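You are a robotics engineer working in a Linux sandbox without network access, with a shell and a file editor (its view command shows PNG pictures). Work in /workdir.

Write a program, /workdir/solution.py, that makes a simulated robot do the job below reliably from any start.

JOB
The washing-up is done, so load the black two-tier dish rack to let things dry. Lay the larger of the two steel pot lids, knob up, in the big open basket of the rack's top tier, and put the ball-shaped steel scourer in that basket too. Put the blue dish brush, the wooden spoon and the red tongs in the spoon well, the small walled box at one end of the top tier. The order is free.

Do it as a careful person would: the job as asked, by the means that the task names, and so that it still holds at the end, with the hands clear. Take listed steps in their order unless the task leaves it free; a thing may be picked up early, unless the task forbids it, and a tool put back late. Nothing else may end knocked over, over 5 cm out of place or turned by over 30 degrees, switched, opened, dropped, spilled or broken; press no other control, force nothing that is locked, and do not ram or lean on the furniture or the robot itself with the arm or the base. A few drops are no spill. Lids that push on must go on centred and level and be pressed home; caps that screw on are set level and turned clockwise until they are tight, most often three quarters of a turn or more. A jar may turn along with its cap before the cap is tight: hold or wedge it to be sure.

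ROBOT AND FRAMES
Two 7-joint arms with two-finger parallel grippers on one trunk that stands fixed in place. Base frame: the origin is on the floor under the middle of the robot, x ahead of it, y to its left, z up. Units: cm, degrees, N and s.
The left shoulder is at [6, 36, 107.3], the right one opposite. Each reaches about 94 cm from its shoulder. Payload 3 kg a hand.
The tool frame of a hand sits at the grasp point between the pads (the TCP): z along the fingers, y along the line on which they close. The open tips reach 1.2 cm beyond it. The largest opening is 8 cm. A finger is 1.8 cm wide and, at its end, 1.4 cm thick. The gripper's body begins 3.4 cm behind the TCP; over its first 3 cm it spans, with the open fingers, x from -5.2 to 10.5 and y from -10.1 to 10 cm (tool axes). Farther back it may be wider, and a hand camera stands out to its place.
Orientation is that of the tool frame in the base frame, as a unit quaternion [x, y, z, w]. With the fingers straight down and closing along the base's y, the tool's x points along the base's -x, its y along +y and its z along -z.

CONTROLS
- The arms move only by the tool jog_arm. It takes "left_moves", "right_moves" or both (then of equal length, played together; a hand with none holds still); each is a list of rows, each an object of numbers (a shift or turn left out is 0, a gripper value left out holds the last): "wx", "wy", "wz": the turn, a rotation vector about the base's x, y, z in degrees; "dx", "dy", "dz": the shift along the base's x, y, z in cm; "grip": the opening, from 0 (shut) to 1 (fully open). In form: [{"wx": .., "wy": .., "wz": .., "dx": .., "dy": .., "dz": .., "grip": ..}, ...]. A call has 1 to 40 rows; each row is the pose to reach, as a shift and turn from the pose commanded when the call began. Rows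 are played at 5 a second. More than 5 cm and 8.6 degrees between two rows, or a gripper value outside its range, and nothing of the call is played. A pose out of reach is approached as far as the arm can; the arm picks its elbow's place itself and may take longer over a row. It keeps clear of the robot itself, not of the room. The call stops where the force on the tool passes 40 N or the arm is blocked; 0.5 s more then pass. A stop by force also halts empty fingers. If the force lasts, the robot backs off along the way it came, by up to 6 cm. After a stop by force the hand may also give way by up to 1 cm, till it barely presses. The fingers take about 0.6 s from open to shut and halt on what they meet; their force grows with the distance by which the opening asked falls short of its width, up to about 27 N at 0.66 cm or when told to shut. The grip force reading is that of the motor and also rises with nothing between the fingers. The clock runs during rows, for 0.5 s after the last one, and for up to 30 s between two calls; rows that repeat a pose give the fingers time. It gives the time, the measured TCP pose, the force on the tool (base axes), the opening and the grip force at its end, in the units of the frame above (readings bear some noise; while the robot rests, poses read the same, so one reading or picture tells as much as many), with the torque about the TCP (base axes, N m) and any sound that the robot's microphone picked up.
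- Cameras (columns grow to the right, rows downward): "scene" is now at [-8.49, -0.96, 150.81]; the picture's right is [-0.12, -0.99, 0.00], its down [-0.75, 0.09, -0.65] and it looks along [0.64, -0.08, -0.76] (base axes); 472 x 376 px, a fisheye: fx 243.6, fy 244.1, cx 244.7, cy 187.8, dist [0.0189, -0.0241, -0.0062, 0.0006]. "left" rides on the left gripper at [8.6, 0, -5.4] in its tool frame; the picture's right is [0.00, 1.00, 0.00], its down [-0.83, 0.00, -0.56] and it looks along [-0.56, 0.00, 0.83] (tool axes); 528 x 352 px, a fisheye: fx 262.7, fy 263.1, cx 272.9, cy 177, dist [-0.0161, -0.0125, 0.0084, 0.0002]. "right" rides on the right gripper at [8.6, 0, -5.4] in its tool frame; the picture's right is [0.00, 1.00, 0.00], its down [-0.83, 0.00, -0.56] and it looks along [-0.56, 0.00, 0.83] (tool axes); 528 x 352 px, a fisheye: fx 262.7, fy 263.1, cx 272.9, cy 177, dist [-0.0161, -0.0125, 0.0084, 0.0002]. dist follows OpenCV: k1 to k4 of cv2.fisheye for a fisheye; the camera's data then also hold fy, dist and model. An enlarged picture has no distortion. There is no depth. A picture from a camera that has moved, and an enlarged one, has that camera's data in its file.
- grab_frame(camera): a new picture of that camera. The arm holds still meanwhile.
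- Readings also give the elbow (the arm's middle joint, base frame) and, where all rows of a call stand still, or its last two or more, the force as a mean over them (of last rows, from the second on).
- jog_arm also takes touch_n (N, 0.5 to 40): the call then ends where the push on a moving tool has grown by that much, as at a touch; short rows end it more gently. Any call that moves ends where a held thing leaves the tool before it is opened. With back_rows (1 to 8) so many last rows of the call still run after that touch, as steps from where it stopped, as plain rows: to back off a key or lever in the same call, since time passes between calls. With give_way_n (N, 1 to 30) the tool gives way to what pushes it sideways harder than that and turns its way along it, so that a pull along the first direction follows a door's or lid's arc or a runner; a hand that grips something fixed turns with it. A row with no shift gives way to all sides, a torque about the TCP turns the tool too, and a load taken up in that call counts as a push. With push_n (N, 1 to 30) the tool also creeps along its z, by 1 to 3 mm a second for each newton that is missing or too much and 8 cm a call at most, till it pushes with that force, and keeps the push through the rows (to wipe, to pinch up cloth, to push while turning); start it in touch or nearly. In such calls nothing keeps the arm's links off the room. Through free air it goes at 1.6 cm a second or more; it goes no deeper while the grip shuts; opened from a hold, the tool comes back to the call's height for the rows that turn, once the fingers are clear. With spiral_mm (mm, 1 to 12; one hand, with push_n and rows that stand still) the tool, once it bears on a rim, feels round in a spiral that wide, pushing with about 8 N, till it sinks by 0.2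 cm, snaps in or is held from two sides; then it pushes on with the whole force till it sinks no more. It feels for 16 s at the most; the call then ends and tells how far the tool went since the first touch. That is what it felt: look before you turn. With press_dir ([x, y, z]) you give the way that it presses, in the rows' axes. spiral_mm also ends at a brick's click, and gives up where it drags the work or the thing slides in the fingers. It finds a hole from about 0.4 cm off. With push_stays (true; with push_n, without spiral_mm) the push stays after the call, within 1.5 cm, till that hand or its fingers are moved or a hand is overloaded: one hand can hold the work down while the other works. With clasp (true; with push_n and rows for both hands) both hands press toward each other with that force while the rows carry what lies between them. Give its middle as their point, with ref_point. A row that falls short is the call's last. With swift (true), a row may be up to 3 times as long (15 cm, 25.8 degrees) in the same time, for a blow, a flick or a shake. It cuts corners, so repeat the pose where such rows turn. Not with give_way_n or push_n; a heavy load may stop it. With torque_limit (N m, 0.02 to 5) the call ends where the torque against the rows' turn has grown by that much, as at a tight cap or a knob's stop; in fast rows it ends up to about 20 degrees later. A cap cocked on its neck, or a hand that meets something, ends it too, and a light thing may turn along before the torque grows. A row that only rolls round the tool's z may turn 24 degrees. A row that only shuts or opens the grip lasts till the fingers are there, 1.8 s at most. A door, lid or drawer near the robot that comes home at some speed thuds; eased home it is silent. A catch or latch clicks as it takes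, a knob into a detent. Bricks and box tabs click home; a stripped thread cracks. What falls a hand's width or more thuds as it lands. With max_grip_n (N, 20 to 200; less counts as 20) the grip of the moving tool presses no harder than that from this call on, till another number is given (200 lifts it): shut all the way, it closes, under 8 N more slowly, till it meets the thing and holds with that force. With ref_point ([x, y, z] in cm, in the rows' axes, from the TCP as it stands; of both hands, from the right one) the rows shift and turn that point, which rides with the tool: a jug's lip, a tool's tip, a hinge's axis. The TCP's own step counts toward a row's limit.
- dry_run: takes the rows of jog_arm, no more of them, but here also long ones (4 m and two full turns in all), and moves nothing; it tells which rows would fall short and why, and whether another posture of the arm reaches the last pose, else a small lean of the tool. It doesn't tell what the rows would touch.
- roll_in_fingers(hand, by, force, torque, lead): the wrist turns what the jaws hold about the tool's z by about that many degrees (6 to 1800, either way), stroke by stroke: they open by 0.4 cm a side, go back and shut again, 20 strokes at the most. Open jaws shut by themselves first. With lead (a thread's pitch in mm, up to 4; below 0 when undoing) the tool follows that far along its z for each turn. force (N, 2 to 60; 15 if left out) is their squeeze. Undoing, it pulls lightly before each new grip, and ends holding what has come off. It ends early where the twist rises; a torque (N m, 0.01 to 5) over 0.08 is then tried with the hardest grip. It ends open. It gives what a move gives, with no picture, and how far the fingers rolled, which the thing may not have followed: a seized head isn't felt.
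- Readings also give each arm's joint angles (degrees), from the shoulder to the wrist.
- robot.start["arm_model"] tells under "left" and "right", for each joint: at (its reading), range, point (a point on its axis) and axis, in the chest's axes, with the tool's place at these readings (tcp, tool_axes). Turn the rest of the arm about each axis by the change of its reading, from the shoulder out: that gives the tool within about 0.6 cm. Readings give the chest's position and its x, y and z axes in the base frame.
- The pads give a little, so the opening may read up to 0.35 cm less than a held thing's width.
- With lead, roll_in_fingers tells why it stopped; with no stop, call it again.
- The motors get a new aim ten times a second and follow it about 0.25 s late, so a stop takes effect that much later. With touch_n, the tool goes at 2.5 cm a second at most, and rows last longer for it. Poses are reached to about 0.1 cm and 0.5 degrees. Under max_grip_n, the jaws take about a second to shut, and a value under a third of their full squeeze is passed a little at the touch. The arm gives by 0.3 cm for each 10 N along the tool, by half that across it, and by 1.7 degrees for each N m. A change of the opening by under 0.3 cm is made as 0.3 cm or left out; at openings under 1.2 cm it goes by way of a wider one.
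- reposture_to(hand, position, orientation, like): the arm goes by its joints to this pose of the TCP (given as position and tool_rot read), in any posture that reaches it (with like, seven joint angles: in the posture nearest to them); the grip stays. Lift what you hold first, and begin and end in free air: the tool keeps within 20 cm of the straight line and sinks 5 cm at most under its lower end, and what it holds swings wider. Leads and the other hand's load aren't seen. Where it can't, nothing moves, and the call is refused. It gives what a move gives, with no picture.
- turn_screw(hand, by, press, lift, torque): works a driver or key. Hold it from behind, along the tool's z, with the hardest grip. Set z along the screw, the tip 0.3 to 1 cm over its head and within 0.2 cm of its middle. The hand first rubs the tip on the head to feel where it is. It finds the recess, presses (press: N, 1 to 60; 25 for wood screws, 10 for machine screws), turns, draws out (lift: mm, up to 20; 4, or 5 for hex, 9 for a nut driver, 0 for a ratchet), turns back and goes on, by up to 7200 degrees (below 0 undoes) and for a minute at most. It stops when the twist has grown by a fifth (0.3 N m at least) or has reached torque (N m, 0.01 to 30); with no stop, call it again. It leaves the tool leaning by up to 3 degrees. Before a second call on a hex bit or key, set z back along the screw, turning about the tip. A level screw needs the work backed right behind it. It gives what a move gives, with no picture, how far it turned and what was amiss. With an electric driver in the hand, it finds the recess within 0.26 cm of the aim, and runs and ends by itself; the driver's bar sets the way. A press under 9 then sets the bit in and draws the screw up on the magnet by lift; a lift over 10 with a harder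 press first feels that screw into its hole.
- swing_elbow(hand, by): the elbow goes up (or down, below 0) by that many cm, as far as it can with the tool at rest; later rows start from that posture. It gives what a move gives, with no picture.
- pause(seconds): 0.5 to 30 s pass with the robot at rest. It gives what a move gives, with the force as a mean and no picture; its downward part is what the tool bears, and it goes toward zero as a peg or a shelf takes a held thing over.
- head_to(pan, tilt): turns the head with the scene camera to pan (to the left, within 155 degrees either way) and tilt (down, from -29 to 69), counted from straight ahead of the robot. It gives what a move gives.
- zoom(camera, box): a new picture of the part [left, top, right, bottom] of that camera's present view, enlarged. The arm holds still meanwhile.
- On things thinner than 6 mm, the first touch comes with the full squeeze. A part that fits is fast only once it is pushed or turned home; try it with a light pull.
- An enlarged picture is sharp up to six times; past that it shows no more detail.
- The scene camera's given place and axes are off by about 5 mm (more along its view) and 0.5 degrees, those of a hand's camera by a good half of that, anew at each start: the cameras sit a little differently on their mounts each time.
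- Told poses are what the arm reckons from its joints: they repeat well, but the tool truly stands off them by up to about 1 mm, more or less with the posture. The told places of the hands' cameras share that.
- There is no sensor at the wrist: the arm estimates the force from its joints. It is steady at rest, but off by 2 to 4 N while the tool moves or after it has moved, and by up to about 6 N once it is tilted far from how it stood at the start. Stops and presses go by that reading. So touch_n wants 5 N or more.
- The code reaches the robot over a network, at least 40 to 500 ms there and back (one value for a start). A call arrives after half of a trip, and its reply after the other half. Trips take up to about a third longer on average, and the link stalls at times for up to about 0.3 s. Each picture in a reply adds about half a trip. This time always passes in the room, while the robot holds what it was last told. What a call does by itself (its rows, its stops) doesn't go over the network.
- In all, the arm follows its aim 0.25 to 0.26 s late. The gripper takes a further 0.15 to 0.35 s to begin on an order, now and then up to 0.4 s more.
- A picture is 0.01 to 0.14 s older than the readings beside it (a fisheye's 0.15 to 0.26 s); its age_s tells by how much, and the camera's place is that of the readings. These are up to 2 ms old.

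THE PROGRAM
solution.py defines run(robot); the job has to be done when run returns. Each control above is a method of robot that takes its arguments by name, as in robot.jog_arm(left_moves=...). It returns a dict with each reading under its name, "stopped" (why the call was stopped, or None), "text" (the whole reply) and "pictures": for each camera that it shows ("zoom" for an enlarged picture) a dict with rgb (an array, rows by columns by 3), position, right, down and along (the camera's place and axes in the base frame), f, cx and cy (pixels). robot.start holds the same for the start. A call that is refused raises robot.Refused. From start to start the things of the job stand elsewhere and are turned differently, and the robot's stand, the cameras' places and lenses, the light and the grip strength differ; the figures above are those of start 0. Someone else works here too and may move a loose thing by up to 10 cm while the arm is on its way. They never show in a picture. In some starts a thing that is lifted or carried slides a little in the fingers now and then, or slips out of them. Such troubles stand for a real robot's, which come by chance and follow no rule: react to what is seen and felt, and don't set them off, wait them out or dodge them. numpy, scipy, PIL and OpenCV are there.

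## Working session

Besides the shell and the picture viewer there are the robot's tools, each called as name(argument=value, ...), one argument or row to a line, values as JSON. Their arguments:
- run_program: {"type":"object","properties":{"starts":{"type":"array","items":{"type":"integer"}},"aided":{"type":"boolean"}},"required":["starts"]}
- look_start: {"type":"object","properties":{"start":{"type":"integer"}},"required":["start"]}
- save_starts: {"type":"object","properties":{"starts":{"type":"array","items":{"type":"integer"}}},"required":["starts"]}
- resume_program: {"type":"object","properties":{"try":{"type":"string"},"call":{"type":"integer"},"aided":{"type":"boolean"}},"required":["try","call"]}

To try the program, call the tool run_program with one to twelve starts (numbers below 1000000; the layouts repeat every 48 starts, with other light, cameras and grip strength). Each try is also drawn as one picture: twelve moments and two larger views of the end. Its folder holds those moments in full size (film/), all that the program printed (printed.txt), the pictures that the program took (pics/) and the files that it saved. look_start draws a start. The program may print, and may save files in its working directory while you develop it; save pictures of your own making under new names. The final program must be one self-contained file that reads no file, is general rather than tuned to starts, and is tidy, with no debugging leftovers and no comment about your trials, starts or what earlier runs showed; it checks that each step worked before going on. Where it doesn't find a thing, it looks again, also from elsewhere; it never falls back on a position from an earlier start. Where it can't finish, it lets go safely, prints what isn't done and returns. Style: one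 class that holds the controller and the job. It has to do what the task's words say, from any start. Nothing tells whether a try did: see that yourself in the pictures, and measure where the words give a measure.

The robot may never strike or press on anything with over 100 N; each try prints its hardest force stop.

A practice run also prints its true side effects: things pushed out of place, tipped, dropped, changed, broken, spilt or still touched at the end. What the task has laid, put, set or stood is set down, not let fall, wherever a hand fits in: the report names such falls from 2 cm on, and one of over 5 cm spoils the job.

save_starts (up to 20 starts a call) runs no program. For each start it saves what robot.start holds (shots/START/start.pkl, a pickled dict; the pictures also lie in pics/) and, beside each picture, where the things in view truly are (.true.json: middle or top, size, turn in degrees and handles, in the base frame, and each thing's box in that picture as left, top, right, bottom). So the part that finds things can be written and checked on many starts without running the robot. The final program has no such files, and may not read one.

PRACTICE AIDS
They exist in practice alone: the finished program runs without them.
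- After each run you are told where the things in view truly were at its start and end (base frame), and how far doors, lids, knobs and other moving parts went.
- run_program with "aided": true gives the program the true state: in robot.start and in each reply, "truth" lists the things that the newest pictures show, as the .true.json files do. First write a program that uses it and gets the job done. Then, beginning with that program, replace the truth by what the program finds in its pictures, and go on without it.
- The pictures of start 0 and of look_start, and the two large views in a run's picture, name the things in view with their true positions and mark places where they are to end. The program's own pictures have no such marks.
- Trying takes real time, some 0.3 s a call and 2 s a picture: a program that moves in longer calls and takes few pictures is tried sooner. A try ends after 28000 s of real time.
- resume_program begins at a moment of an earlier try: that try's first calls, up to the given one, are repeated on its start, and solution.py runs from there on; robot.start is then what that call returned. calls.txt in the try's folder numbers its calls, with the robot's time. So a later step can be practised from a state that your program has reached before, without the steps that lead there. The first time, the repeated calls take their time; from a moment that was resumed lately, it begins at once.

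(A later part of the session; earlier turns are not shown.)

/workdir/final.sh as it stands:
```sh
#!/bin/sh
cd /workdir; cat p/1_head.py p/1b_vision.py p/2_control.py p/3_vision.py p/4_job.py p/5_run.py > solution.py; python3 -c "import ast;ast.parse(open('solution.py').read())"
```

```bash
cd /workdir; cat p/2_control.py
```

```text
class DishRackJob:
    """The controller and the job. A step that did not work raises RuntimeError."""

    def __init__(self, robot):
        self.robot = robot
        self.state = robot.start
        self.rack = None
        self.counter_tone = {}  # by camera
        self.surveys = {}  # the sets of views of each zone since anything was last handled
        self.relief = {}  # points on what stands in each zone of the counter
        self.likely_zone = {name: 'right' if name == TONGS else 'left' for name in THINGS}
        self.stowed = {}  # the poses of the things that were seen in their places
        self.clutter = None
        self.margin = MARGINS[0]
        self.steps = dict.fromkeys(THINGS, 0)
        self.setbacks = dict.fromkeys(THINGS, 0)
        self.chance = np.random.default_rng(0)

    # Controller

    def command(self, control, **arguments):
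        try:
            self.state = getattr(self.robot, control)(**arguments)
        except self.robot.Refused as refusal:
            raise RuntimeError(f'{control} was refused: {refusal}') from refusal

    def tool(self, hand):
        return pose(self.state[f'{hand}_position'], Rotation.from_quat(self.state[f'{hand}_tool_rot']).as_matrix())

    def joints(self, hand):
        return np.array(self.state[f'{hand}_joint angles'])

    def width(self, hand):
        return self.state[f'{hand}_gripper_width']

    def jog(self, hand, goal, speed=12, **options):
        """Moves the tool in a straight line and returns how far it ended from the goal."""
        start = self.tool(hand)
        shift = goal[:3, 3] - start[:3, 3]
        twist = Rotation.from_matrix(goal[:3, :3] @ start[:3, :3].T).as_rotvec(degrees=True)
        count = min(40, int(max(5 * np.linalg.norm(shift) / speed, np.linalg.norm(twist) / 6)) + 1)
        rows = [dict(zip(('dx', 'dy', 'dz', 'wx', 'wy', 'wz'), (np.r_[shift, twist] * k / count).tolist()))
                for k in range(1, count + 1)]
        self.command('jog_arm', **{f'{hand}_moves': rows}, **options)
        return np.linalg.norm(goal[:3, 3] - self.tool(hand)[:3, 3])

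    def grip(self, hand, opening):
        self.command('jog_arm', **{f'{hand}_moves': [{'grip': min(opening / FULL_OPENING, 1)}] * 2})

    def reposture(self, hand, joints, stride=75):
        """Goes to the joint angles along a straight line in joint space, in shorter stages where one is refused."""
        start = self.joints(hand)
        for stage in np.linspace(start, joints, int(np.abs(joints - start).max() / stride) + 2)[1:]:
            goal = link_frames(hand, stage)[0, 7]
            try:
                self.command('reposture_to', hand=hand, position=goal[:3, 3].tolist(), like=stage.tolist(),
                             orientation=Rotation.from_matrix(goal[:3, :3]).as_quat().tolist())
            except RuntimeError:
                if stride > 20:
                    self.reposture(hand, stage, stride / 2)
                else:
                    self.jog(hand, goal)
            if np.linalg.norm(goal[:3, 3] - self.tool(hand)[:3, 3]) > 2:
                raise RuntimeError(f'the {hand} arm was stopped on its way: {self.state["stopped"]}')

    def travel(self, hand, joints):
        """Takes the empty hand to the joint angles, by way of a raised posture if something is in the way."""
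        start = self.joints(hand)
        if np.abs(joints - start).max() < 1:
            return
        raised = (start + joints) / 2
        raised[[1, 3, 5]] = -10, 85, 105
        for stages in ([start, joints], [start, raised, joints]):
            way = np.vstack([np.linspace(a, b, 16)[1:] for a, b in zip(stages, stages[1:])])
            room = self.arm_room(hand, way, hand_spheres(FULL_OPENING))
            if room.min() > min(3, room[0] - 0.5, room[-1] - 0.5):
                for stage in stages[1:]:
                    self.reposture(hand, stage)
                return
        raise RuntimeError(f'the {hand} arm has no free way')

    def go_to(self, hand, goal):
        goal = within_reach(hand, goal)
        joints, cost = self.postures(hand, goal[None, None], hand_spheres(FULL_OPENING), 2)
        cost = cost[0] + 0.01 * np.abs(joints[0, :, 0] - self.joints(hand)).sum(1)
        if not np.isfinite(cost.min()):
            raise RuntimeError(f'the {hand} arm cannot get to {goal[:3, 3].round()}')
        self.travel(hand, joints[0, cost.argmin(), 0])

    def park(self, hand):
        self.go_to(hand, pose(np.array([40, -48, TRAVEL_HEIGHT + 8]) * mirror(hand)[:3], FINGERS_DOWN))

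    def make_way_for(self, hand):
        self.park('left' if hand == 'right' else 'right')

    # Planning

    def in_rack_frame(self, name, place):
        return carried(np.linalg.inv(self.rack) @ place, middle(name))

    def is_in_rack(self, name, place):
        return self.zone_of(carried(place, middle(name))) == 'rack'

    def rack_gap(self, points):
        local = (points - self.rack[:3, 3]) @ self.rack[:3, :3]
        return np.min([np.linalg.norm(local - np.clip(local, *box), axis=-1) for box in RACK_BOXES], axis=0)

    def room(self, centres, radii):
        """The least clearance of each set of spheres from the counter, the rack and the clutter."""
        gap = np.minimum(centres[..., 2] - COUNTER + 3, 12)
        if self.rack is not None:
            gap = np.minimum(gap, self.rack_gap(centres))
        if self.clutter is not None:
            gap = np.minimum(gap, self.clutter.query(centres, distance_upper_bound=10)[0])
        return (gap - radii).min(-1)

    def arm_room(self, hand, joints, on_tool):
        """The clearance of the arm and of the spheres that ride on its tool, for each row of joint angles."""
        frames = link_frames(hand, joints)
        room = self.room(carried(frames[:, 7], on_tool), on_tool[:, 3])
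        for link, spheres in ARM_SPHERES.items():
            spheres = np.array(spheres) * mirror(hand)
            room = np.minimum(room, self.room(carried(frames[:, link], spheres), spheres[:, 3] + 0.7))
        return room

    def postures(self, hand, paths, on_tool, margin, swivels=(-50, -25, 0, 25, 50)):
        """Follows each path of tool poses with several elbow postures.

        Returns the joint angles [path, posture, pose] and the cost [path, posture], which is infinite where the
        arm cannot follow or would touch something.
        """
        shape = len(paths), len(swivels)
        paths = np.repeat(paths, len(swivels), axis=0)
        joints = np.zeros((*paths.shape[:2], 7))
        cost = np.full(len(paths), np.inf)
        live = np.arange(len(paths))
        now = seed_joints(hand, paths[:, 0], np.tile(swivels, shape[0]))
        worst = np.zeros(len(paths))
        for step in np.arange(0, paths.shape[1] - 0.9, 0.5):
            goals = paths[live, int(step)]
            goals = shifted(goals, (paths[live, int(step + 0.5), :3, 3] - goals[:, :3, 3]) / 2)
            now, reached = solve_joints(hand, goals, now, 12 if step else 30)
            room = self.arm_room(hand, now, on_tool)
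            play = np.minimum(now - JOINT_LOW, JOINT_HIGH - now)
            strain = (np.maximum(3.5 - room, 0) ** 2 + (np.maximum(20 - play, 0) ** 2).sum(1) / 60
                      + (now[:, 4] / 70) ** 2 + (now[:, 2] / 90) ** 2)
            worst[live] = np.maximum(worst[live], strain)
            joints[live, int(step + 0.5)] = now
            good = reached & (room > margin) & (now[:, 3] > STRETCHED_ELBOW + 12 * min(margin, 1))
            live, now = live[good], now[good]
            if not len(live):
                break
        cost[live] = worst[live]
        return joints.reshape(*shape, -1, 7), cost.reshape(shape)

    def avoid_all_but(self, name=None, place=None, generous=True):
        """Takes what stands on the counter and lies in the rack as clutter, except for the thing at this place.

        If generous, tall things, which are seen only in part, are padded; if not, the flattest ones are left out.
        """
        points = np.vstack([np.empty((0, 3)), *self.relief.values()])
        if name:
            distance = np.linalg.norm(points[:, None, :2] - carried(place, SHAPES[name])[:, :2], axis=2)
            points = points[(distance - SHAPES[name][:, 3]).min(1) > 2.2]
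        if generous:
            tall = points[points[:, 2] > COUNTER + 6.5]
            points = np.vstack([points, tall + [-1, -3, 1.5], tall + [-1, 3, 1.5]])
        else:
            points = points[points[:, 2] > COUNTER + 1.2]
        for other, at in self.stowed.items():
            points = np.vstack([points, carried(at, SHAPES[other]) + (SHAPES[other][:, 3:] - 0.5) * UP])
        self.clutter = cKDTree(points)

    @staticmethod
    def bars(name, place, spot):
        """Where the fingers can close on a utensil at this distance from its foot: level frames along the parts,
        each with the rolls of the hand that suit it.

        The tongs are taken by one leg where a finger fits between the two. The pads turn them square to
        themselves, which has to lift the other leg.
        """
        if name != TONGS or spot < LEGS_PART:
            height = np.interp(spot, *np.array(BRUSH_SPINE)[:, [0, 2]].T) if name == BRUSH else 0
            return [(pointing(carried(place, [spot, 0, height]), place[:3, 0]), (-10, 0, 10))]
        legs = [place @ leg_frame(side) @ pose([spot, 0, 0]) for side in (-1, 1)]
        legs = [pointing(leg[:3, 3], leg[:3, 0]) for leg in legs]
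        if lies_on_one_leg(name, place):
            return [(max(legs, key=lambda leg: leg[2, 3]), range(-30, 31, 10))]
        return [(leg, np.sign((other - leg)[:3, 3] @ leg[:3, 1]) * np.array([0, 10, 20, 30]))
                for leg, other in zip(legs, legs[::-1])]

    @staticmethod
    def pick_opening(name, place, spot):
        between_legs = name == TONGS and spot > LEGS_PART and not lies_on_one_leg(name, place)
        return LEG_OPENING if between_legs else PICK_OPENING[name]

    def grasps(self, name, place, anywhere):
        """The ways to take a thing: the tool pose on coming down, that in the thing's frame once held, and a cost.

        What goes into the rack needs a hold that suits its place there; else it may be held anywhere.
        """
        options = []
        if name in ROUND:
            leans = (0, -18, 18) if anywhere or name == LID else (0,)
            for yaw, lean in product(range(0, 360, 15), leans):
                stance = turn(UP, yaw) @ turn(Y, lean) @ FINGERS_DOWN
                if name == LID:
                    hold = pose(KNOB_HEIGHT * UP, stance)
                else:
                    tips = turn(UP, yaw) @ [0 if anywhere else SCOURER_OFFSET, 0, 0.4]
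                    hold = pose(tips, stance) @ pose([0, 0, -FINGER_REACH])
                options.append((place @ hold, hold, abs(lean) / 9))
            return options
        ground = max(COUNTER, undersides(name, place).min() - 0.3)
        body, radii = carried(place, SHAPES[name]), SHAPES[name][:, 3]
        spots = OTHER_HOLDS[name] + HOLDS[name] if anywhere else HOLDS[name]
        pitches = (-16, 0, 16) if anywhere else (-10, 0, 8, 16, 24)
        for (rank, spot), yaw, pitch in product(enumerate(spots), (0, 180), pitches):
            stance = pose([0, 0, 0], turn(Y, pitch) @ turn(UP, yaw) @ FINGERS_DOWN)
            tips = fingertips(self.pick_opening(name, place, spot))
            # A single leg that is held by its edges is apt to snap round in the fingers.
            risk = 20 if lies_on_one_leg(name, place) and spot > LEGS_PART else 0
            for bar, rolls in self.bars(name, place, spot):
                for roll in rolls:
                    grasp = bar @ rolled(roll) @ stance
                    short = max((carried(grasp, tips)[:, 2].min() - ground - 0.13) / grasp[2, 2], -0.2)
                    grasp = grasp @ pose([0, 0, -short])
                    held = bar @ stance @ pose([0, 0, -short]) if name == TONGS else grasp
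                    centres = carried(grasp, HAND_SPHERES)
                    gaps = np.minimum((np.linalg.norm(centres[:, None] - body, axis=2) - radii).min(1),
                                      centres[:, 2] - ground - 0.6)
                    deep_enough = short < (1.3 if name == TONGS else 1.1)
                    if deep_enough and grasp[2, 2] < -0.6 and (gaps - HAND_SPHERES[:, 3]).min() > 0.3:
                        cost = risk + 0.7 * rank + (roll / 12) ** 2 + (max(short, 0) / 0.7) ** 2
                        options.append((grasp, np.linalg.inv(place) @ held, cost))
        return options

    def rack_goals(self, name, place):
        """Poses of a thing in the rack, their costs, and the shifts that lead out from there."""
        if name in ROUND:
            x, y, heights, way_out = BASKET_PLACES[name]
            goals = [pose([x, y, z], turn(UP, yaw)) for z in heights for yaw in range(0, 360, 15)]
            costs = [8 * (goal[2, 3] - heights[0]) for goal in goals]
        else:
            # The fingers must stay clear of the handles that are already there.
            beside = self.stowed.keys() - {*ROUND}
            above_rim = 2.8 if BRUSH in beside or name == BRUSH and beside else 0.8 if beside else 0.5
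            rolls = np.arange(-30, 31, 10)
            goals = [leaning_in_well(name, quarter_roll(place) + roll, above_rim) for roll in rolls]
            costs = (rolls / 12) ** 2
            inward = (WELL_FRONT + WELL_BACK) / 2 - LANES[name][0]
            way_out = [[0.2 * inward, 1, 4.5], [0.3 * inward, 7, 16 + 4.5 * len(beside)]]
        return self.rack @ np.array(goals), costs, np.array(way_out) @ self.rack[:3, :3].T

    def away_from_rack(self, name, place):
        """The shift that takes a thing on the counter clear of the rack's end."""
        gap = (self.rack_gap(carried(place, SHAPES[name])) - SHAPES[name][:, 3]).min()
        side = 0 if self.is_in_rack(name, place) else np.sign(self.in_rack_frame(name, place)[1])
        return self.rack[:3, 1] * side * np.clip(4 - gap, 0, 3)

    def plan_pick(self, hand, name, place, anywhere=False):
        """The ways in which the hand can take the thing, best first, as (cost, hold, tool poses, joint angles)."""
        options = self.grasps(name, place, anywhere)
        if not options:
            return []
        low, holds, costs = map(np.array, zip(*options))
        costs = costs + self.chance.uniform(0, 2, len(costs)) * min(self.setbacks[name], 3)
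        rise = max(TRAVEL_HEIGHT + (4 if name in ROUND else 8) - low[0, 2, 3], 12)
        away = self.away_from_rack(name, place)
        paths = np.stack([low] + [within_reach(hand, shifted(low, away + up * UP)) for up in (7, rise)], 1)
        joints, cost = self.postures(hand, paths, hand_spheres(PICK_OPENING[name]), self.margin)
        body, radii = carried(place, SHAPES[name]), SHAPES[name][:, 3]
        lifts = np.linspace(paths[:, 1] - low, paths[:, 2] - low, 12)[..., None, :3, 3]
        gaps = (self.rack_gap(body + lifts) - radii).min((0, 2))
        too_near = (gaps < 1.5) & (not anywhere and not self.is_in_rack(name, place))
        costs = costs + np.where(too_near, np.inf, np.maximum(4 - gaps, 0) ** 2)
        ways = [(cost[i].min() + costs[i], holds[i], paths[i], joints[i, cost[i].argmin()]) for i in range(len(paths))]
        return sorted((way for way in ways if np.isfinite(way[0])), key=lambda way: way[0])

    def plan_move(self, hand, name, picks, goals, goal_costs, way_out, stage=2):
        """The best way to go on from one of the picks to one of the goals, or None.

        Both paths run from the thing outward; the arm crosses over between their poses of the given stage.
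        """
        best = None
        for first in range(0, len(picks), 8):
            batch = picks[first:first + 8]
            if best and best['cost'] < batch[0][0] + 3:
                break
            low = np.array([goal @ hold for _, hold, _, _ in batch for goal in goals])
            paths = np.stack([low, shifted(low, way_out[0]), within_reach(hand, shifted(low, way_out[1]))], 1)
            joints, costs = self.postures(hand, paths, hand_spheres(6.6 if name in ROUND else 2.6), 0.3, (-30, 0, 30))
            options = []
            for i, posture in zip(*np.nonzero(np.isfinite(costs))):
                pick = batch[i // len(goals)]
                swing = np.abs(joints[i, posture, stage] - pick[3][stage]).sum()
                cost = pick[0] + costs[i, posture] + goal_costs[i % len(goals)] + swing / 100
                options.append((cost, pick, paths[i], joints[i, posture]))
            options.sort(key=lambda option: option[0])
            for cost, (_, hold, pick_path, pick_joints), put_path, put_joints in options[:12]:
                load = np.column_stack([carried(np.linalg.inv(hold), SHAPES[name]), SHAPES[name][:, 3]])
                way = np.linspace(pick_joints[stage], put_joints[stage], 20)
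                room = self.arm_room(hand, way, np.vstack([HAND_SPHERES, load])).min()
                cost += max(3 - room, 0) ** 2
                if room > self.margin and (not best or cost < best['cost']):
                    best = dict(cost=cost, hand=hand, hold=hold, stage=stage, pick=pick_path, pick_joints=pick_joints,
                                put=put_path, put_joints=put_joints)
        return best

    @staticmethod
    def hands_for(place):
        return sorted(HANDS, key=lambda hand: np.linalg.norm(SHOULDER[hand] - place[:3, 3]))

    def plan_stowing(self, name, place):
        """A move from the place straight into the rack, or None. Only the right arm reaches the basket."""
        for hand in ['right'] if name in ROUND else self.hands_for(place):
            plan = self.plan_move(hand, name, self.plan_pick(hand, name, place), *self.rack_goals(name, place))
            if plan:
                return plan
        return None

    def is_free_spot(self, name, place):
        """Whether the thing could lie there on the counter."""
        centres = carried(place, SHAPES[name])
        depth = carried(np.linalg.inv(self.rack), centres)[:, 0] - COUNTER_FRONT
        return depth.mean() > 5.5 and depth.min() > -4 and self.room(centres, SHAPES[name][:, 3]) > 0.8

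    def plan_relay(self, name, place):
        """A move to a spot on the counter where the thing can be taken into the rack or tipped over, or None."""
        picks = {hand: self.plan_pick(hand, name, place, anywhere=True) for hand in self.hands_for(place)}
        if not any(picks.values()):
            return None
        if name in ROUND:
            spots = [self.rack @ pose([x, y, 0]) for x, y in product((-1, -4, -7), (36, 39, 43))]
        else:
            side = np.sign(self.in_rack_frame(name, place)[1])
            lying = rolled(quarter_roll(place)) @ pose(-middle(name))
            spots = [laid_flat(name, self.rack @ pose([x, side * y, 0], turn(UP, yaw)) @ lying)
                     for x, y, yaw in product((-2, 4), (41, 47, 56), range(0, 360, 45))]
            spots.sort(key=lambda spot: np.linalg.norm(carried(spot - place, SHAPES[name]), axis=1).mean())
        ranked = []
        for index, spot in enumerate([spot for spot in spots if self.is_free_spot(name, spot)][:10]):
            onward = self.plan_push(name, spot) if lies_on_one_leg(name, spot) else self.plan_stowing(name, spot)
            if onward:
                ranked.append((onward['cost'] + 0.4 * index, spot))
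        ranked.sort(key=lambda option: option[0])
        way_out = np.outer([7, TRAVEL_HEIGHT - COUNTER], UP)
        for stage, (_, spot), hand in product((1, 2), ranked[:4], picks):
            yaws = range(-180, 180, 30) if name in ROUND else [0]
            goals = np.array([spot @ pose([0, 0, 0], turn(UP, yaw)) for yaw in yaws])
            plan = self.plan_move(hand, name, picks[hand], goals, np.zeros(len(goals)), way_out, stage)
            if plan:
                return plan
        return None

    def plan_push(self, name, place):
        """A push with shut fingers that swings a utensil round its foot to where it can be taken, or None.

        Tongs that lie on one leg are pushed by the upper one, so that they tip over.
        """
        if name in ROUND or undersides(name, place).min() > COUNTER + 1:
            return None
        hand = self.hands_for(place)[0]
        level = pointing([*place[:2, 3], COUNTER], place[:3, 0] * [1, 1, 0])
        tipping = lies_on_one_leg(name, place)
        ways = []
        for angle, side in product((14,) if tipping else (10, 16, 24, 32), (1, -1)):
            swung = level @ pose([0, 0, 0], turn(UP, side * angle))
            after = swung @ np.linalg.inv(level) @ (laid_flat(name, place @ rolled(90)) if tipping else place)
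            picks = self.plan_pick(hand, name, after, anywhere=True)
            spheres = SHAPES[name][SHAPES[name][:, 0] > 14]
            room = self.room(carried(shifted([after] * 2, np.outer([0, 3], UP)), spheres), spheres[:, 3]).min()
            if not picks or room < 0.5:
                continue
            # The fingers go between the legs of tongs that stand on edge, and behind anything else.
            between = name == TONGS and not tipping
            paths, costs = [], []
            spots = (18, 21) if tipping else (21, 24)
            for spot, yaw, lean, pitch in product(spots, (90, -90), (0, 14, 28, 42), (-10, 0, 10)):
                spread = leg_frame(1)[1] @ [spot, 0, 0, 1]
                stance = level[:3, :3] @ turn(X, -side * lean) @ turn(Y, pitch) @ turn(UP, yaw) @ FINGERS_DOWN
                contact = (spread if between else -1.2) - 1.1 - lean / 50
                height = COUNTER + (2 * spread - 1.2 if tipping else 0.3) - (fingertips(0) @ stance.T)[:, 2].min()
                begin, end = (pose([*carried(at, [spot, side * y, 0])[:2], height], stance)
                              for at, y in ((level, contact - 0.7), (swung, contact)))
                if (carried(begin, HAND_SPHERES)[:, 2] - HAND_SPHERES[:, 3]).min() > COUNTER + 0.8:
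                    outward = 0.3 * np.sin(np.radians(lean)) * side * level[:3, 1]
                    above = [within_reach(hand, shifted(at, up * UP + 7 * outward))
                             for at, up in product((begin, end), (7, 35))]
                    paths.append([above[1], above[0], begin, end, above[2], above[3]])
                    costs.append([lean / 8])
            if not paths:
                continue
            joints, cost = self.postures(hand, np.array(paths), hand_spheres(0), self.margin)
            cost += costs
            i, posture = np.unravel_index(cost.argmin(), cost.shape)
            ways.append(dict(cost=picks[0][0] + cost[i, posture] + angle / 4, hand=hand, push=paths[i],
                             joints=joints[i, posture]))
        return min((way for way in ways if np.isfinite(way['cost'])), key=lambda way: way['cost'], default=None)

    def plan_step(self, name, place, generous=True):
        """The next step that brings the thing nearer to the rack, with ample clearance if that can be had, or None."""
        self.avoid_all_but(name, place, generous)
        planners = self.plan_stowing, self.plan_relay, self.plan_push
        for margin, planner in product(MARGINS, planners[::-1] if lies_on_one_leg(name, place) else planners):
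            self.margin = margin
            plan = planner(name, place)
            if plan:
                return dict(plan, into_rack=planner == self.plan_stowing)
        return None
```

```bash
cd /workdir; cat p/1b_vision.py p/3_vision.py p/5_run.py
```

```text
# Pictures

# How each zone is looked at, in the rack's frame: by which hand, from which spots (x, y, z and the hand's lean
# toward the robot), the corners of the zone, and the heights at which things are sought there.
ZONES = {
    'left': ('left', [(-10, 44, 45, 10), (0, 46, 43, 10), (0, 68, 42, 10), (-10, 66, 44, 10)],
             [(-18, 21), (36, 95)], (0, 2, 4, 7, 10)),
    'right': ('right', [(-10, -47, 43, 10), (1, -48, 42, 10), (1, -35, 43, 10), (-10, -34, 44, 10)],
              [(-20, -68), (34, -21)], (0, 2, 4, 7, 10)),
    'rack': ('right', [(-10, -14, 58, 10), (-5, 2, 57, 10), (-28, 16, 56, -5), (-5, 16, 56, 10)],
             [(-20, -30), (22, 40)], (18, 20, 22, 24, 26, 28, 30, 32)),
}
SECOND_LOOK_OFFSET = np.array([-6, 5, 4, -8])

# The rating from which a fit counts as the thing.
SURE = {LID: 0.45, SCOURER: 0.6, SPOON: 0.58, TONGS: 0.45, BRUSH: 0.55}


def make_view(shot):
    rotation = np.array([shot['right'], shot['down'], shot['along']], float)
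    lens = np.array([[shot['f'], 0, shot['cx']], [0, shot['f'], shot['cy']], [0, 0, 1]])
    rgb = np.asarray(shot['rgb'], np.float32)
    return dict(rgb=rgb, tone=np.log(blur(rgb, 0.8) + 6), clear=np.ones(rgb.shape[:2], np.float32),
                position=np.array(shot['position'], float), matrix=lens @ rotation)


def hide_fingers(view, tool, opening):
    """Marks the part of a hand camera's view that its own fingers may cover."""
    rows, columns = np.indices(view['clear'].shape)
    rays = np.dstack([columns, rows, np.ones_like(rows)]) @ np.linalg.inv(view['matrix']).T @ tool[:3, :3]
    origin = carried(np.linalg.inv(tool), view['position'])
    _, aside, ahead = np.moveaxis(origin + rays * (origin[0] / np.maximum(-rays[..., :1], 1e-3)), 2, 0)
    view['clear'][(ahead < -2.6) | ((ahead < 2.4) & (np.abs(aside) > opening / 2 - 0.7))] = 0


def project(view, points):
    pixels = (np.asarray(points, float) - view['position']) @ view['matrix'].T
    return pixels[..., :2] / np.maximum(pixels[..., 2:], 1e-3)


def from_above(view, image, area, height, scale):
    """An image of the view as a map of the level plane at this height; rows run along x and columns along y."""
    plane = np.column_stack([Y / scale, X / scale, np.append(area[0], height) - view['position']])
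    size = ((area[1] - area[0]) * scale).astype(int)[::-1].tolist()
    return cv2.warpPerspective(image, view['matrix'] @ plane, size, flags=cv2.INTER_LINEAR | cv2.WARP_INVERSE_MAP)


def blur(image, sigma):
    return cv2.GaussianBlur(image, (0, 0), sigma)


def agreement(views, area, heights, scale):
    """For each height, a map of how well the patterns in the views agree when laid on that plane."""
    patterns = [np.log(view['rgb'].mean(2) + 10) for view in views]
    maps = []
    for height in heights:
        flat = [from_above(view, pattern, area, height, scale) for view, pattern in zip(views, patterns)]
        seen = [cv2.erode(from_above(view, view['clear'], area, height, scale), np.ones((9, 9))) > 0.99
                for view in views]
        flat = [image - blur(image, 0.8 * scale) for image in flat]
        power = [blur(image ** 2, 0.6 * scale) + 1e-3 for image in flat]
        total, pairs = 0, 0
        for i in range(len(views)):
            for k in range(i):
                both = seen[i] & seen[k]
                total = total + both * blur(flat[i] * flat[k], 0.6 * scale) / np.sqrt(power[i] * power[k])
                pairs = pairs + both
        maps.append(total / np.maximum(pairs, 3))
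    return np.array(maps)


def measure_relief(views, area, heights, scale=4):
    """Points on the surfaces that stand above the lowest of the heights."""
    match = agreement(views, area, heights, scale)
    best = ndimage.maximum_filter1d(match, 9, axis=0)
    sharp = match - ndimage.minimum_filter1d(match, 13, axis=0) > 0.3
    surface = (match == best) & (match > 0.62) & sharp
    surface[:2] = surface[-1] = False
    labels, count = ndimage.label(surface, np.ones((3, 3, 3)))
    surface &= (np.bincount(labels.ravel()) > 1.5 * scale ** 2)[labels]
    level, i, k = np.nonzero(surface[:, ::2, ::2])
    return np.column_stack([area[0][0] + 2 * i / scale, area[0][1] + 2 * k / scale, heights[level]])


def sample(view, image, points):
    """The image's values at these points in space; zero outside of it."""
    pixels = project(view, points).astype(np.float32)
    return cv2.remap(image, pixels.reshape(-1, *pixels.shape[-2:]), None, cv2.INTER_LINEAR)


def ramp(values, none, full):
    return np.clip((values - none) / (full - none), 0, 1)


def tangle(light):
    """How far the fine pattern round each pixel runs in all directions alike, unlike an edge."""
    down, across = np.gradient(light - blur(light, 2.5))
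    a, b, c = blur(down ** 2, 4), blur(down * across, 4), blur(across ** 2, 4)
    return ramp(np.hypot(a - c, 2 * b) / (a + c + 1e-4), 0.7, 0.4) * ramp(np.sqrt(a + c), 0.015, 0.03)


def likeness(view, name):
    """How much each pixel has the thing's colour, judged against the counter's, and whether it can be seen."""
    red, green, blue = np.moveaxis(view['tone'], 2, 0)
    light = view['tone'].mean(2)
    if name == RACK:
        like = ramp(light, -0.2, -1.5)
    elif name == TONGS:
        like = ramp(red - green, 0.15, 0.55) * ramp(green - blue, 0.3, 0.1)
    elif name == BRUSH:
        like = ramp(blue - red, 0.35, 0.6)
    elif name == SPOON:
        like = ramp(red - green, 0.05, 0.15) * ramp(red - green, 0.6, 0.45) * ramp(green - blue, 0.02, 0.12)
    elif name == WIRES:
        sharp = np.log(view['rgb'].mean(2) + 6)
        grain = blur(np.abs(sharp - blur(sharp, 1.2)), 3)
        like = ramp(grain / np.percentile(grain, 98), 0.35, 0.8)
    else:
        like = ramp(blue - red, -0.02, 0.2) * ramp(blue - red, 0.6, 0.45)
        if name == LID:
            like *= ramp(light, -0.3, 0.1)
        else:
            like *= ramp(blur(light, 3), -1.1, -0.8) * ramp(blur(light, 3), 0.8, 0.5) * tangle(light)
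    like = 0.7 * blur(like, 1.2) + 0.3 * blur(like, 4)
    return np.dstack([like * view['clear'], view['clear']])


def support(views, maps, points):
    """The mean likeness of each point over the views that see it, and how many do."""
    total = sum(sample(view, like, points) for view, like in zip(views, maps))
    lacking = np.maximum(min(len(views), 2) - total[..., 1], 0)
    return (total[..., 0] + 0.3 * lacking) / (total[..., 1] + lacking), total[..., 1]


def outline(name):
    """The points of a thing's outline, with a weight that is negative for those beside it."""
    on, beside = OUTLINES[name]
    return np.array(balls(on, 1 / len(on)) + balls(beside, -1 / len(beside)))


def nudged(T, steps, pivot):
    """The pose after each small step: a shift and a turn about the pivot, in its own frame."""
    rotations = Rotation.from_rotvec(steps[:, 3:], degrees=True).as_matrix()
    return T @ pose(steps[:, :3] + pivot - rotations @ pivot, rotations)


def refine(rate, T, spread, pivot=np.zeros(3)):
    """Climbs to the best-rated pose near this one, by random steps that begin with the given spread."""
    chance = np.random.default_rng(0)
    for size in 0.8 ** np.arange(14):
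        steps = chance.normal(size=(160, 6)) * spread * size
        best = steps[np.argsort(-rate(nudged(T, steps, pivot)))[:10]]
        T = nudged(T, best.mean(0, keepdims=True), pivot)[0]
    return T


def guesses(name, spots, support_there):
    """Poses of a utensil along lines through two spots of its colour."""
    chance = np.random.default_rng(0)
    seeds = spots[support_there >= 0.55 * support_there.max()]
    first, second = seeds[chance.integers(len(seeds), size=(2, 40000))]
    apart = np.flatnonzero(np.abs(np.linalg.norm(second - first, axis=1) - 16) < 10)[:12000]
    lines = pointing(first[apart], (second - first)[apart])
    steps = np.zeros((len(lines), 6))
    steps[:, 0] = chance.uniform(-0.7 * LENGTH[name], 0, len(lines))
    steps[:, 3] = 45 * chance.integers(8, size=len(lines))
    return nudged(lines, steps, np.zeros(3)) @ np.linalg.inv(leg_frame(name == TONGS))


def rater(name, views, model):
    """A function that rates poses of the thing, from 0 to 1, by the views and by how it would rest there."""
    maps = [likeness(view, name) for view in views]

    def rate(poses):
        rating = support(views, maps, carried(poses, model))[0] @ model[:, 3]
        if name in SHAPES:
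            heights = undersides(name, poses) - COUNTER
            at_foot = heights[:, SHAPES[name][:, 0] < 11].min(1)
            rating -= 0.1 * np.maximum(-heights.min(1) - 0.3, 0) + 0.03 * np.clip(at_foot, 0, 2) * (at_foot < 14)
            rating -= np.maximum(np.abs(poses[:, 2, 0]) - 0.8, 0)
        return rating
    return rate


def best_fit(rate, poses, spread, pivot=np.zeros(3)):
    """Refines the most promising of the poses and returns the best one with its rating."""
    ratings = np.concatenate([rate(part) for part in np.array_split(poses, len(poses) // 4000 + 1)])
    fits = np.array([refine(rate, T, spread, pivot) for T in poses[np.argsort(-ratings)[:8]]])
    return fits[rate(fits).argmax()], rate(fits).max()


def locate(name, views, spots):
    """The pose of the thing that fits the views best, and its rating."""
    rate = rater(name, views, outline(name))
    if name in ROUND:
        return best_fit(rate, pose(spots.reshape(-1, 3)), [1, 1, 1, 4, 4, 0] if name == LID else [1, 1, 1, 0, 0, 0])
    poses = guesses(name, spots.reshape(-1, 3), support(views, [likeness(v, name) for v in views], spots)[0].ravel())
    if not len(poses):
        return None, 0
    found, _ = best_fit(rate, poses, [1.5, 0.6, 0.6, 25, 4, 4], middle(name))
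    sides = [pointing(found[:3, 3], found[:3, 0]) @ rolled(roll) for roll in (0, 90, 180, 270)]
    return best_fit(rate, np.array([found, *sides]), [0.6, 0.5, 0.5, 6, 3, 3], middle(name))

    # Seeing

    def picture(self, camera):
        """An undistorted picture, with its colours set off against those of the counter."""
        box = [100, 0, 450, 350] if camera in HANDS else [105, 50, 385, 330]
        view = make_view(self.robot.zoom(camera=camera, box=box)['pictures']['zoom'])
        if camera in HANDS:
            hide_fingers(view, self.tool(camera), self.width(camera))
        if self.rack is not None and camera not in self.counter_tone:
            side = -1 if camera == 'right' else 1
            strip = carried(self.rack, grid(range(-10, 16), side * np.arange(36, 60), 0).reshape(-1, 3))
            tones = sample(view, np.dstack([view['tone'], view['clear']]), strip)[0]
            if (tones[:, 3] > 0.99).sum() > 60:
                self.counter_tone[camera] = np.median(tones[tones[:, 3] > 0.99, :3], axis=0)
        view['tone'] -= self.counter_tone.get(camera, np.median(view['tone']))
        return view

    def look_from(self, hand, frame, spot):
        """A picture from above, with the camera at this spot of the frame."""
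        stance = frame[:3, :3] @ turn(Y, spot[3]) @ FINGERS_DOWN
        self.go_to(hand, pose(carried(frame, spot[:3]) - stance @ CAMERA_PLACE, stance))
        return self.picture(hand)

    def find_rack(self):
        """Fits the rack's top rim and the well's walls to pictures from high above the counter."""
        self.make_way_for('right')
        places = grid(np.arange(48, 85, 0.7), np.arange(-60, 20, 0.7), COUNTER).reshape(-1, 3)
        poses = np.concatenate([pose(places, turn(UP, yaw)) for yaw in range(-12, 13, 3)])
        for y in (-24, -8, -40):
            view = self.look_from('right', np.eye(4), (50, y, COUNTER + 65, 10))
            rack, rating = best_fit(rater(RACK, [view], outline(RACK)), poses, [0.6, 0.6, 0, 0, 0, 1.5])
            if rating > 0.25:
                self.rack = rack
                self.survey('rack', 0)
                return
        raise RuntimeError('the dish rack was not found')

    def survey(self, zone, offset):
        """Looks at a zone from several sides. This also renews the rack's pose or the relief of the counter."""
        hand, spots, bounds, _ = ZONES[zone]
        self.avoid_all_but()
        self.make_way_for(hand)
        if self.width(hand) < FULL_OPENING - 0.3:
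            self.grip(hand, FULL_OPENING)
        views = [self.look_from(hand, self.rack, np.add(spot, offset)) for spot in spots]
        if zone == 'rack':
            steps = grid(np.arange(-7.8, 8, 0.6), np.arange(-6, 6.1, 0.6), 0, 0, 0, range(-9, 10, 3)).reshape(-1, 6)
            rate = rater(RACK, views, outline(RACK))
            rack, rating = best_fit(rate, nudged(self.rack, steps, np.zeros(3)), [0.4, 0.4, 0, 0, 0, 1])
            if rating > 0.25:
                self.rack = rack
        else:
            relief = measure_relief(sum(self.surveys[zone], views), self.rack[:2, 3] + bounds,
                                    COUNTER + np.arange(0, 14, 0.5))
            self.relief[zone] = relief[self.rack_gap(relief) > 2]
        return views

    def zone_of(self, point):
        x, y, z = carried(np.linalg.inv(self.rack), point)
        return 'rack' if abs(y) < RIM_Y + (9 if z > 14 else 0) else 'left' if y > 0 else 'right'

    def seek(self, name, zone, looks):
        """The pose of the thing if it is in this zone, judged by that many surveys."""
        surveys = self.surveys.setdefault(zone, [])
        while len(surveys) < looks:
            surveys.append(self.survey(zone, SECOND_LOOK_OFFSET * len(surveys)))
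        _, _, (low, high), heights = ZONES[zone]
        heights = np.array(heights) + (0 if name in ROUND else 1)
        spots = grid(heights, np.arange(low[0], high[0], 0.8), np.arange(low[1], high[1], 0.8))[..., [1, 2, 0]]
        spots = carried(self.rack, spots.reshape(-1, *spots.shape[2:]))
        if name == SCOURER and LID in self.stowed:
            # The lid's dark knob looks much like the scourer.
            spots = spots[np.linalg.norm((spots - self.stowed[LID][:3, 3])[..., :2], axis=-1) > 6]
        place, rating = locate(name, sum(surveys, []), spots)
        if place is None or self.zone_of(carried(place, middle(name))) != zone:
            return None
        # What has gone into the rack may be half hidden there, the more so under things that came later.
        allowance = 0.5 if name in self.stowed else 0.85 if self.steps[name] and zone == self.likely_zone[name] else 1
        if rating < SURE[name] * (allowance if self.is_stowed(name, place) else 1):
            return None
        flat = laid_flat(name, place)
        if np.abs(np.sort(undersides(name, flat)) - np.sort(undersides(name, place))).max() < 2:
            return flat
        return place if name in ROUND else pointing(place[:3, 3], place[:3, 0]) @ rolled(quarter_roll(place))

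    def find(self, name, least_looks=1):
        """The pose of a thing. It is sought where it is likely to be, then elsewhere, then from other spots too.

        What seems to lie badly in the rack gets a second look before the hands disturb it.
        """
        zones = sorted(ZONES, key=lambda zone: zone != self.likely_zone[name])
        for looks, zone in product(range(least_looks, 3), zones):
            place = self.seek(name, zone, looks)
            if place is not None and zone == 'rack' and not self.is_stowed(name, place):
                place = self.seek(name, zone, 2)
            if place is not None:
                self.likely_zone[name] = zone
                return place
        raise RuntimeError('it was not found')

    def recheck(self, hand, name, place):
        """Looks at the thing from close by, and returns the small level move that corrects its pose."""
        view = self.picture(hand)
        look = WIRES if name == SCOURER else name
        model = outline(look)
        model = model[sample(view, cv2.erode(view['clear'], np.ones((25, 25)), borderValue=0),
                             carried(place, model))[0] > 0.99]
        in_view = model[model[:, 3] > 0, 3].sum()
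        if in_view < 0.15:
            return np.eye(4)
        model[:, 3] /= in_view
        rate = rater(look, [view], model)
        centre = pose(carried(place, model[:, :3].mean(0)))

        def rate_move(moved):
            return rate(moved @ np.linalg.inv(centre) @ place) - 0.02 * ((moved - centre)[:, :3] ** 2).sum((1, 2))

        moved = refine(rate_move, centre, [0.5, 0.5, 0, 0, 0, 0 if name in ROUND else 1])
        if rate_move(moved[None])[0] < 0.35 or np.linalg.norm((moved - centre)[:3, 3]) > 1.6:
            raise RuntimeError('it is no longer where it was seen')
        return moved @ np.linalg.inv(centre)

    def watch_well(self):
        """Turns the head to where utensils are held before they go into the well, and notes the counter's colour."""
        x, y, z = carried(self.rack, [-5, 28, 36]) - HEAD
        self.command('head_to', pan=float(np.degrees(np.arctan2(y, x))),
                     tilt=float(np.degrees(np.arctan2(-z, np.hypot(x, y)))))
        self.picture('scene')

    def measure_hold(self, hand, name, hold):
        """The tool's pose in the frame of the utensil, which may have slid along or swung between the pads.

        The arm may hide much of it, so a change has to fit clearly better than the hold as it was taken.
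        """
        rate = rater(name, [self.picture('scene')], outline(name))
        steps = grid(range(-8, 9), 0, range(-2, 3), 0, range(-80, 81, 4), 0).reshape(-1, 6)
        tool, in_tool = self.tool(hand), np.linalg.inv(hold)

        def rate_move(moved):
            foot_shift = np.linalg.norm(((moved - tool) @ in_tool)[:, :3, 3], axis=1)
            return rate(moved @ in_tool) - 0.015 * np.minimum(foot_shift, 6)

        seen, rating = best_fit(rate_move, nudged(tool, steps, np.zeros(3)), [0.5, 0, 0.5, 0, 2, 0])
        if rating < 0.1:
            return hold
        change = np.linalg.inv(seen) @ tool
        return pose((hold @ change - hold)[0, 3] * X) @ hold @ pose([0, 0, 0], change[:3, :3])

    def is_stowed(self, name, place):
        local = np.linalg.inv(self.rack) @ place
        x, y, z = carried(local, middle(name))
        if name == LID:
            return abs(x - 1) < 3.5 and -13 < y < -1.5 and TIER_FLOOR < z < ARCH_TOP + 1.6 and local[2, 2] > 0.99
        if name == SCOURER:
            return abs(x) < 12 and -21.5 < y < DIVIDER_Y - 1 and TIER_FLOOR - 3 < z < ARCH_TOP + 1.5
        ends = carried(local, [X, (LENGTH[name] - 1) * X])
        end_x, end_y, end_z = ends[ends[:, 2].argmin()]
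        return (WELL_FRONT - 2 < end_x < WELL_BACK + 0.7 and DIVIDER_Y - 1.5 < end_y < RIM_Y - 2
                and TIER_FLOOR - 4 < end_z < 24.5)


def run(robot):
    DishRackJob(robot).run()
```

```bash
cd /workdir; for d in runs/0[23][0-9]_start* runs/04*_start*; do if [ -f $d/printed.txt ]; then n=$(grep -c "left the fingers\|shifted in the fingers" $d/printed.txt); if [ $n -gt 0 ]; then echo "$d: $(grep "left the fingers\|shifted in" $d/printed.txt | cut -d: -f1 | sort | uniq -c | tr '\n' ' ' | tr -s ' ')"; fi; fi; done; ls -d runs/* | wc -l; sed -n 1,40p runs/041_start1036/debug.txt | cut -c1-200
```

```text
runs/020_start53:  1 dish brush 
runs/020_start54:  1 wooden spoon 
runs/020_start61:  1 wooden spoon 
runs/021_start61:  1 dish brush 
runs/021_start73:  1 tongs 
runs/021_start74:  1 scourer 1 tongs 
runs/025_start82:  1 wooden spoon 
runs/025_start86:  1 tongs 
runs/025_start88:  1 large lid 
runs/025_start89:  1 scourer 
runs/025_start90:  1 tongs 
runs/026_start1007:  1 tongs 
runs/026_start1009:  1 dish brush 
runs/030_start1012:  1 tongs 
runs/030_start1019:  1 dish brush 1 tongs 
runs/030_start1020:  1 large lid 
runs/030_start1022:  1 wooden spoon 
runs/038_start1012:  1 tongs 
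runs/039_start1025:  1 wooden spoon 
runs/039_start1026:  1 wooden spoon 
runs/039_start1032:  4 dish brush 
runs/041_start1036:  2 large lid 
runs/041_start1042:  2 wooden spoon 
runs/041_start1047:  3 large lid 1 tongs 
129
#12 t=16 rack [ 68.6 -24.7   0.1] true [ 68.7 -24.9] -180.0
#23 t=32 found large lid [ 0.6 41.9  0. ] dir [0. 0. 1.] roll 0 err [0.2 0.2 0. ]
   plan right direct m 1.0 cost 3.2 hold [0. 0. 5.] z [ 0.3 -0.  -1. ] put [ 68.8 -28.1 112.6] 0s
   hover [-0.1 -1.   0. ] err [1.  3.5 0. ]
   #31 jog_ t=50 [69.16, 16.23, 93.08] w7.99 touch
   #32 jog_ t=51 [69.16, 16.25, 93.03] w7.99 touch
!! large lid: the right hand met something on its way
   opened 7.99 -> 7.99 0.1 y [ 0. -1.  0.]
#52 t=82 found large lid [-0.9 35.   0. ] dir [0. 0. 1.] roll 0 err [0.2 0.2 0. ]
   plan left relay m 1.0 cost 0.8 hold [0. 0. 5.] z [ 0.  0. -1.] put [64.6 18.3 91. ] 2s
   hover [-0.1  0.   0. ] err [0.  0.2 0. ]
   #64 jog_ t=109 [64.55, 18.26, 91.04] w4.03 touch
#77 t=127 found large lid [-3.8 43.1  0. ] dir [0. 0. 1.] roll 0 err [0.2 0.2 0. ]
   plan right direct m 1.0 cost 3.5 hold [0. 0. 5.] z [ 0.2  0.2 -1. ] put [ 68.8 -28.1 112.6] 0s
   hover [-0.   0.1  0. ] err [0.2 0.3 0. ]
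   #88 jog_ t=151 [64.8, 18.42, 98.07] w0.0 the held thing left the tool; the commanded p
!! large lid: it has left the fingers
#111 t=187 found large lid [-3.6 42.8  0. ] dir [0. 0. 1.] roll 0 err [0.2 0.2 0. ]
   plan right direct m 1.0 cost 2.2 hold [0. 0. 5.] z [ 0.  0. -1.] put [ 68.9 -28.1 112.6] 0s
   hover [-0.3 -0.   0. ] err [-0.1  0.2  0. ]
   #121 jog_ t=210 [61.52, 14.87, 105.71] w0.0 the held thing left the tool; the commanded p heard: thud
!! large lid: it has left the fingers
#141 t=242 found large lid [-5.9 40.4  0. ] dir [0. 0. 1.] roll 0 err [0.3 0.2 0. ]
   plan right direct m 1.0 cost 3.7 hold [0. 0. 5.] z [ 0.  0. -1.] put [ 68.8 -28.1 112.6] 0s
   hover [-0.1  0.2  0. ] err [0.2 0.4 0. ]
   #155 jog_ t=278 [68.85, -28.12, 113.99] w4.0 touch
#168 t=297 found large lid [ 0.6 -3.7 22.2] dir [-0.  0.  1.] roll 0 err [-0.2  0.1 -0.1] STOWED [ 0.8 -3.8 25.1] 0
#177 t=312 found scourer [-2. 59.  0.] dir [0. 0. 1.] roll 0 err [0.3 0.1 0. ]
   plan left relay m 1.0 cost 0.5 hold [0.  0.  1.6] z [ 0.  0. -1.] put [67.6 14.3 87.6] 3s
   hover [-0.2 -0.4  0. ] err [ 0.1 -0.3  0. ]
   #185 jog_ t=332 [66.43, 33.93, 87.64] w4.96 the held thing left the tool; the commanded p
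   #191 jog_ t=345 [67.68, 14.32, 87.56] w3.89 touch
   opened 3.89 -> 7.97 0.0 y [ 1.  -0.3  0. ]
#204 t=366 found scourer [-0.7 39.2  0. ] dir [0. 0. 1.] roll 0 err [ 0.2 -0.1  0. ]
   plan right direct m 1.0 cost 8.4 hold [-0.5  0.5  1.6] z [ 0.  0. -1.] put [ 69.6 -41.3 106.6] 0s
   hover [-0.   0.1  0. ] err [ 0.1 -0.   0. ]
   opened 3.89 -> 7.99 0.1 y [-1. -0.  0.]
#230 t=421 found scourer [  0.4 -17.2  18.2] dir [0. 0. 1.] roll 0 err [-0.4 -0.2  0.7] STOWED [  0.8 -17.   19.3] 0
#239 t=436 found wooden spoon [ 1.8 69.7  0.6] dir [ 1. -0.  0.] roll 0 err [ 0.4 -0.   0. ]
   plan left direct m 1.0 cost 9.4 hold [21.1  0.   0.8] z [-0.1  0.  -1. ] put [ 60.1  -0.2 118.5] 0s
```

View /workdir/runs/041_start1047/film.png

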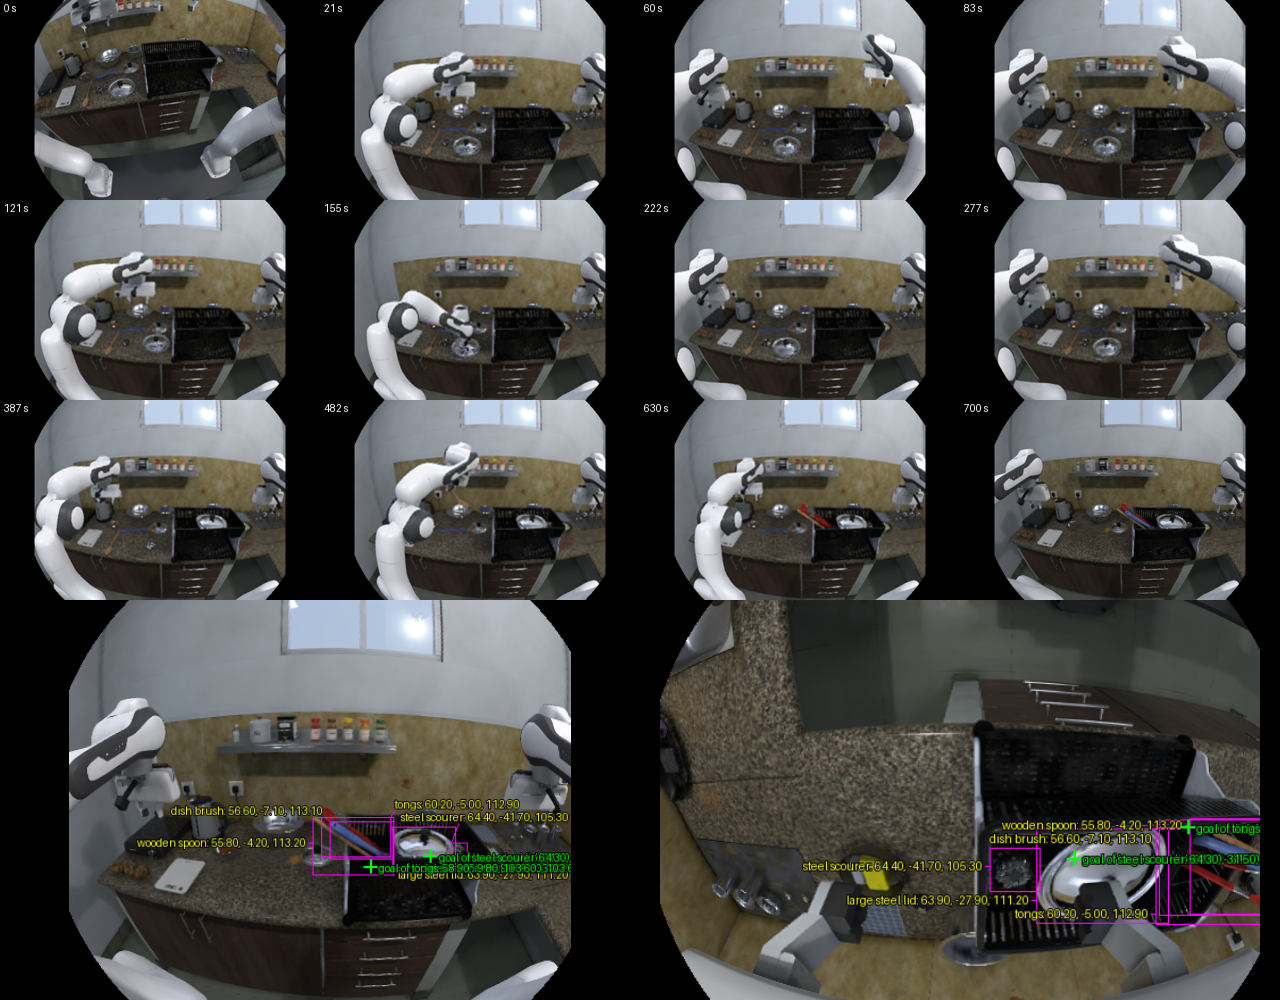

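```bash
cd /workdir; ./final.sh; awk 'length>120' solution.py; wc -l solution.py; python3 -m pyflakes solution.py 2>&1 | head; grep -n "truth\|debug\|open(" solution.py
```

```text
1278 solution.py
python3.13: No module named pyflakes
```

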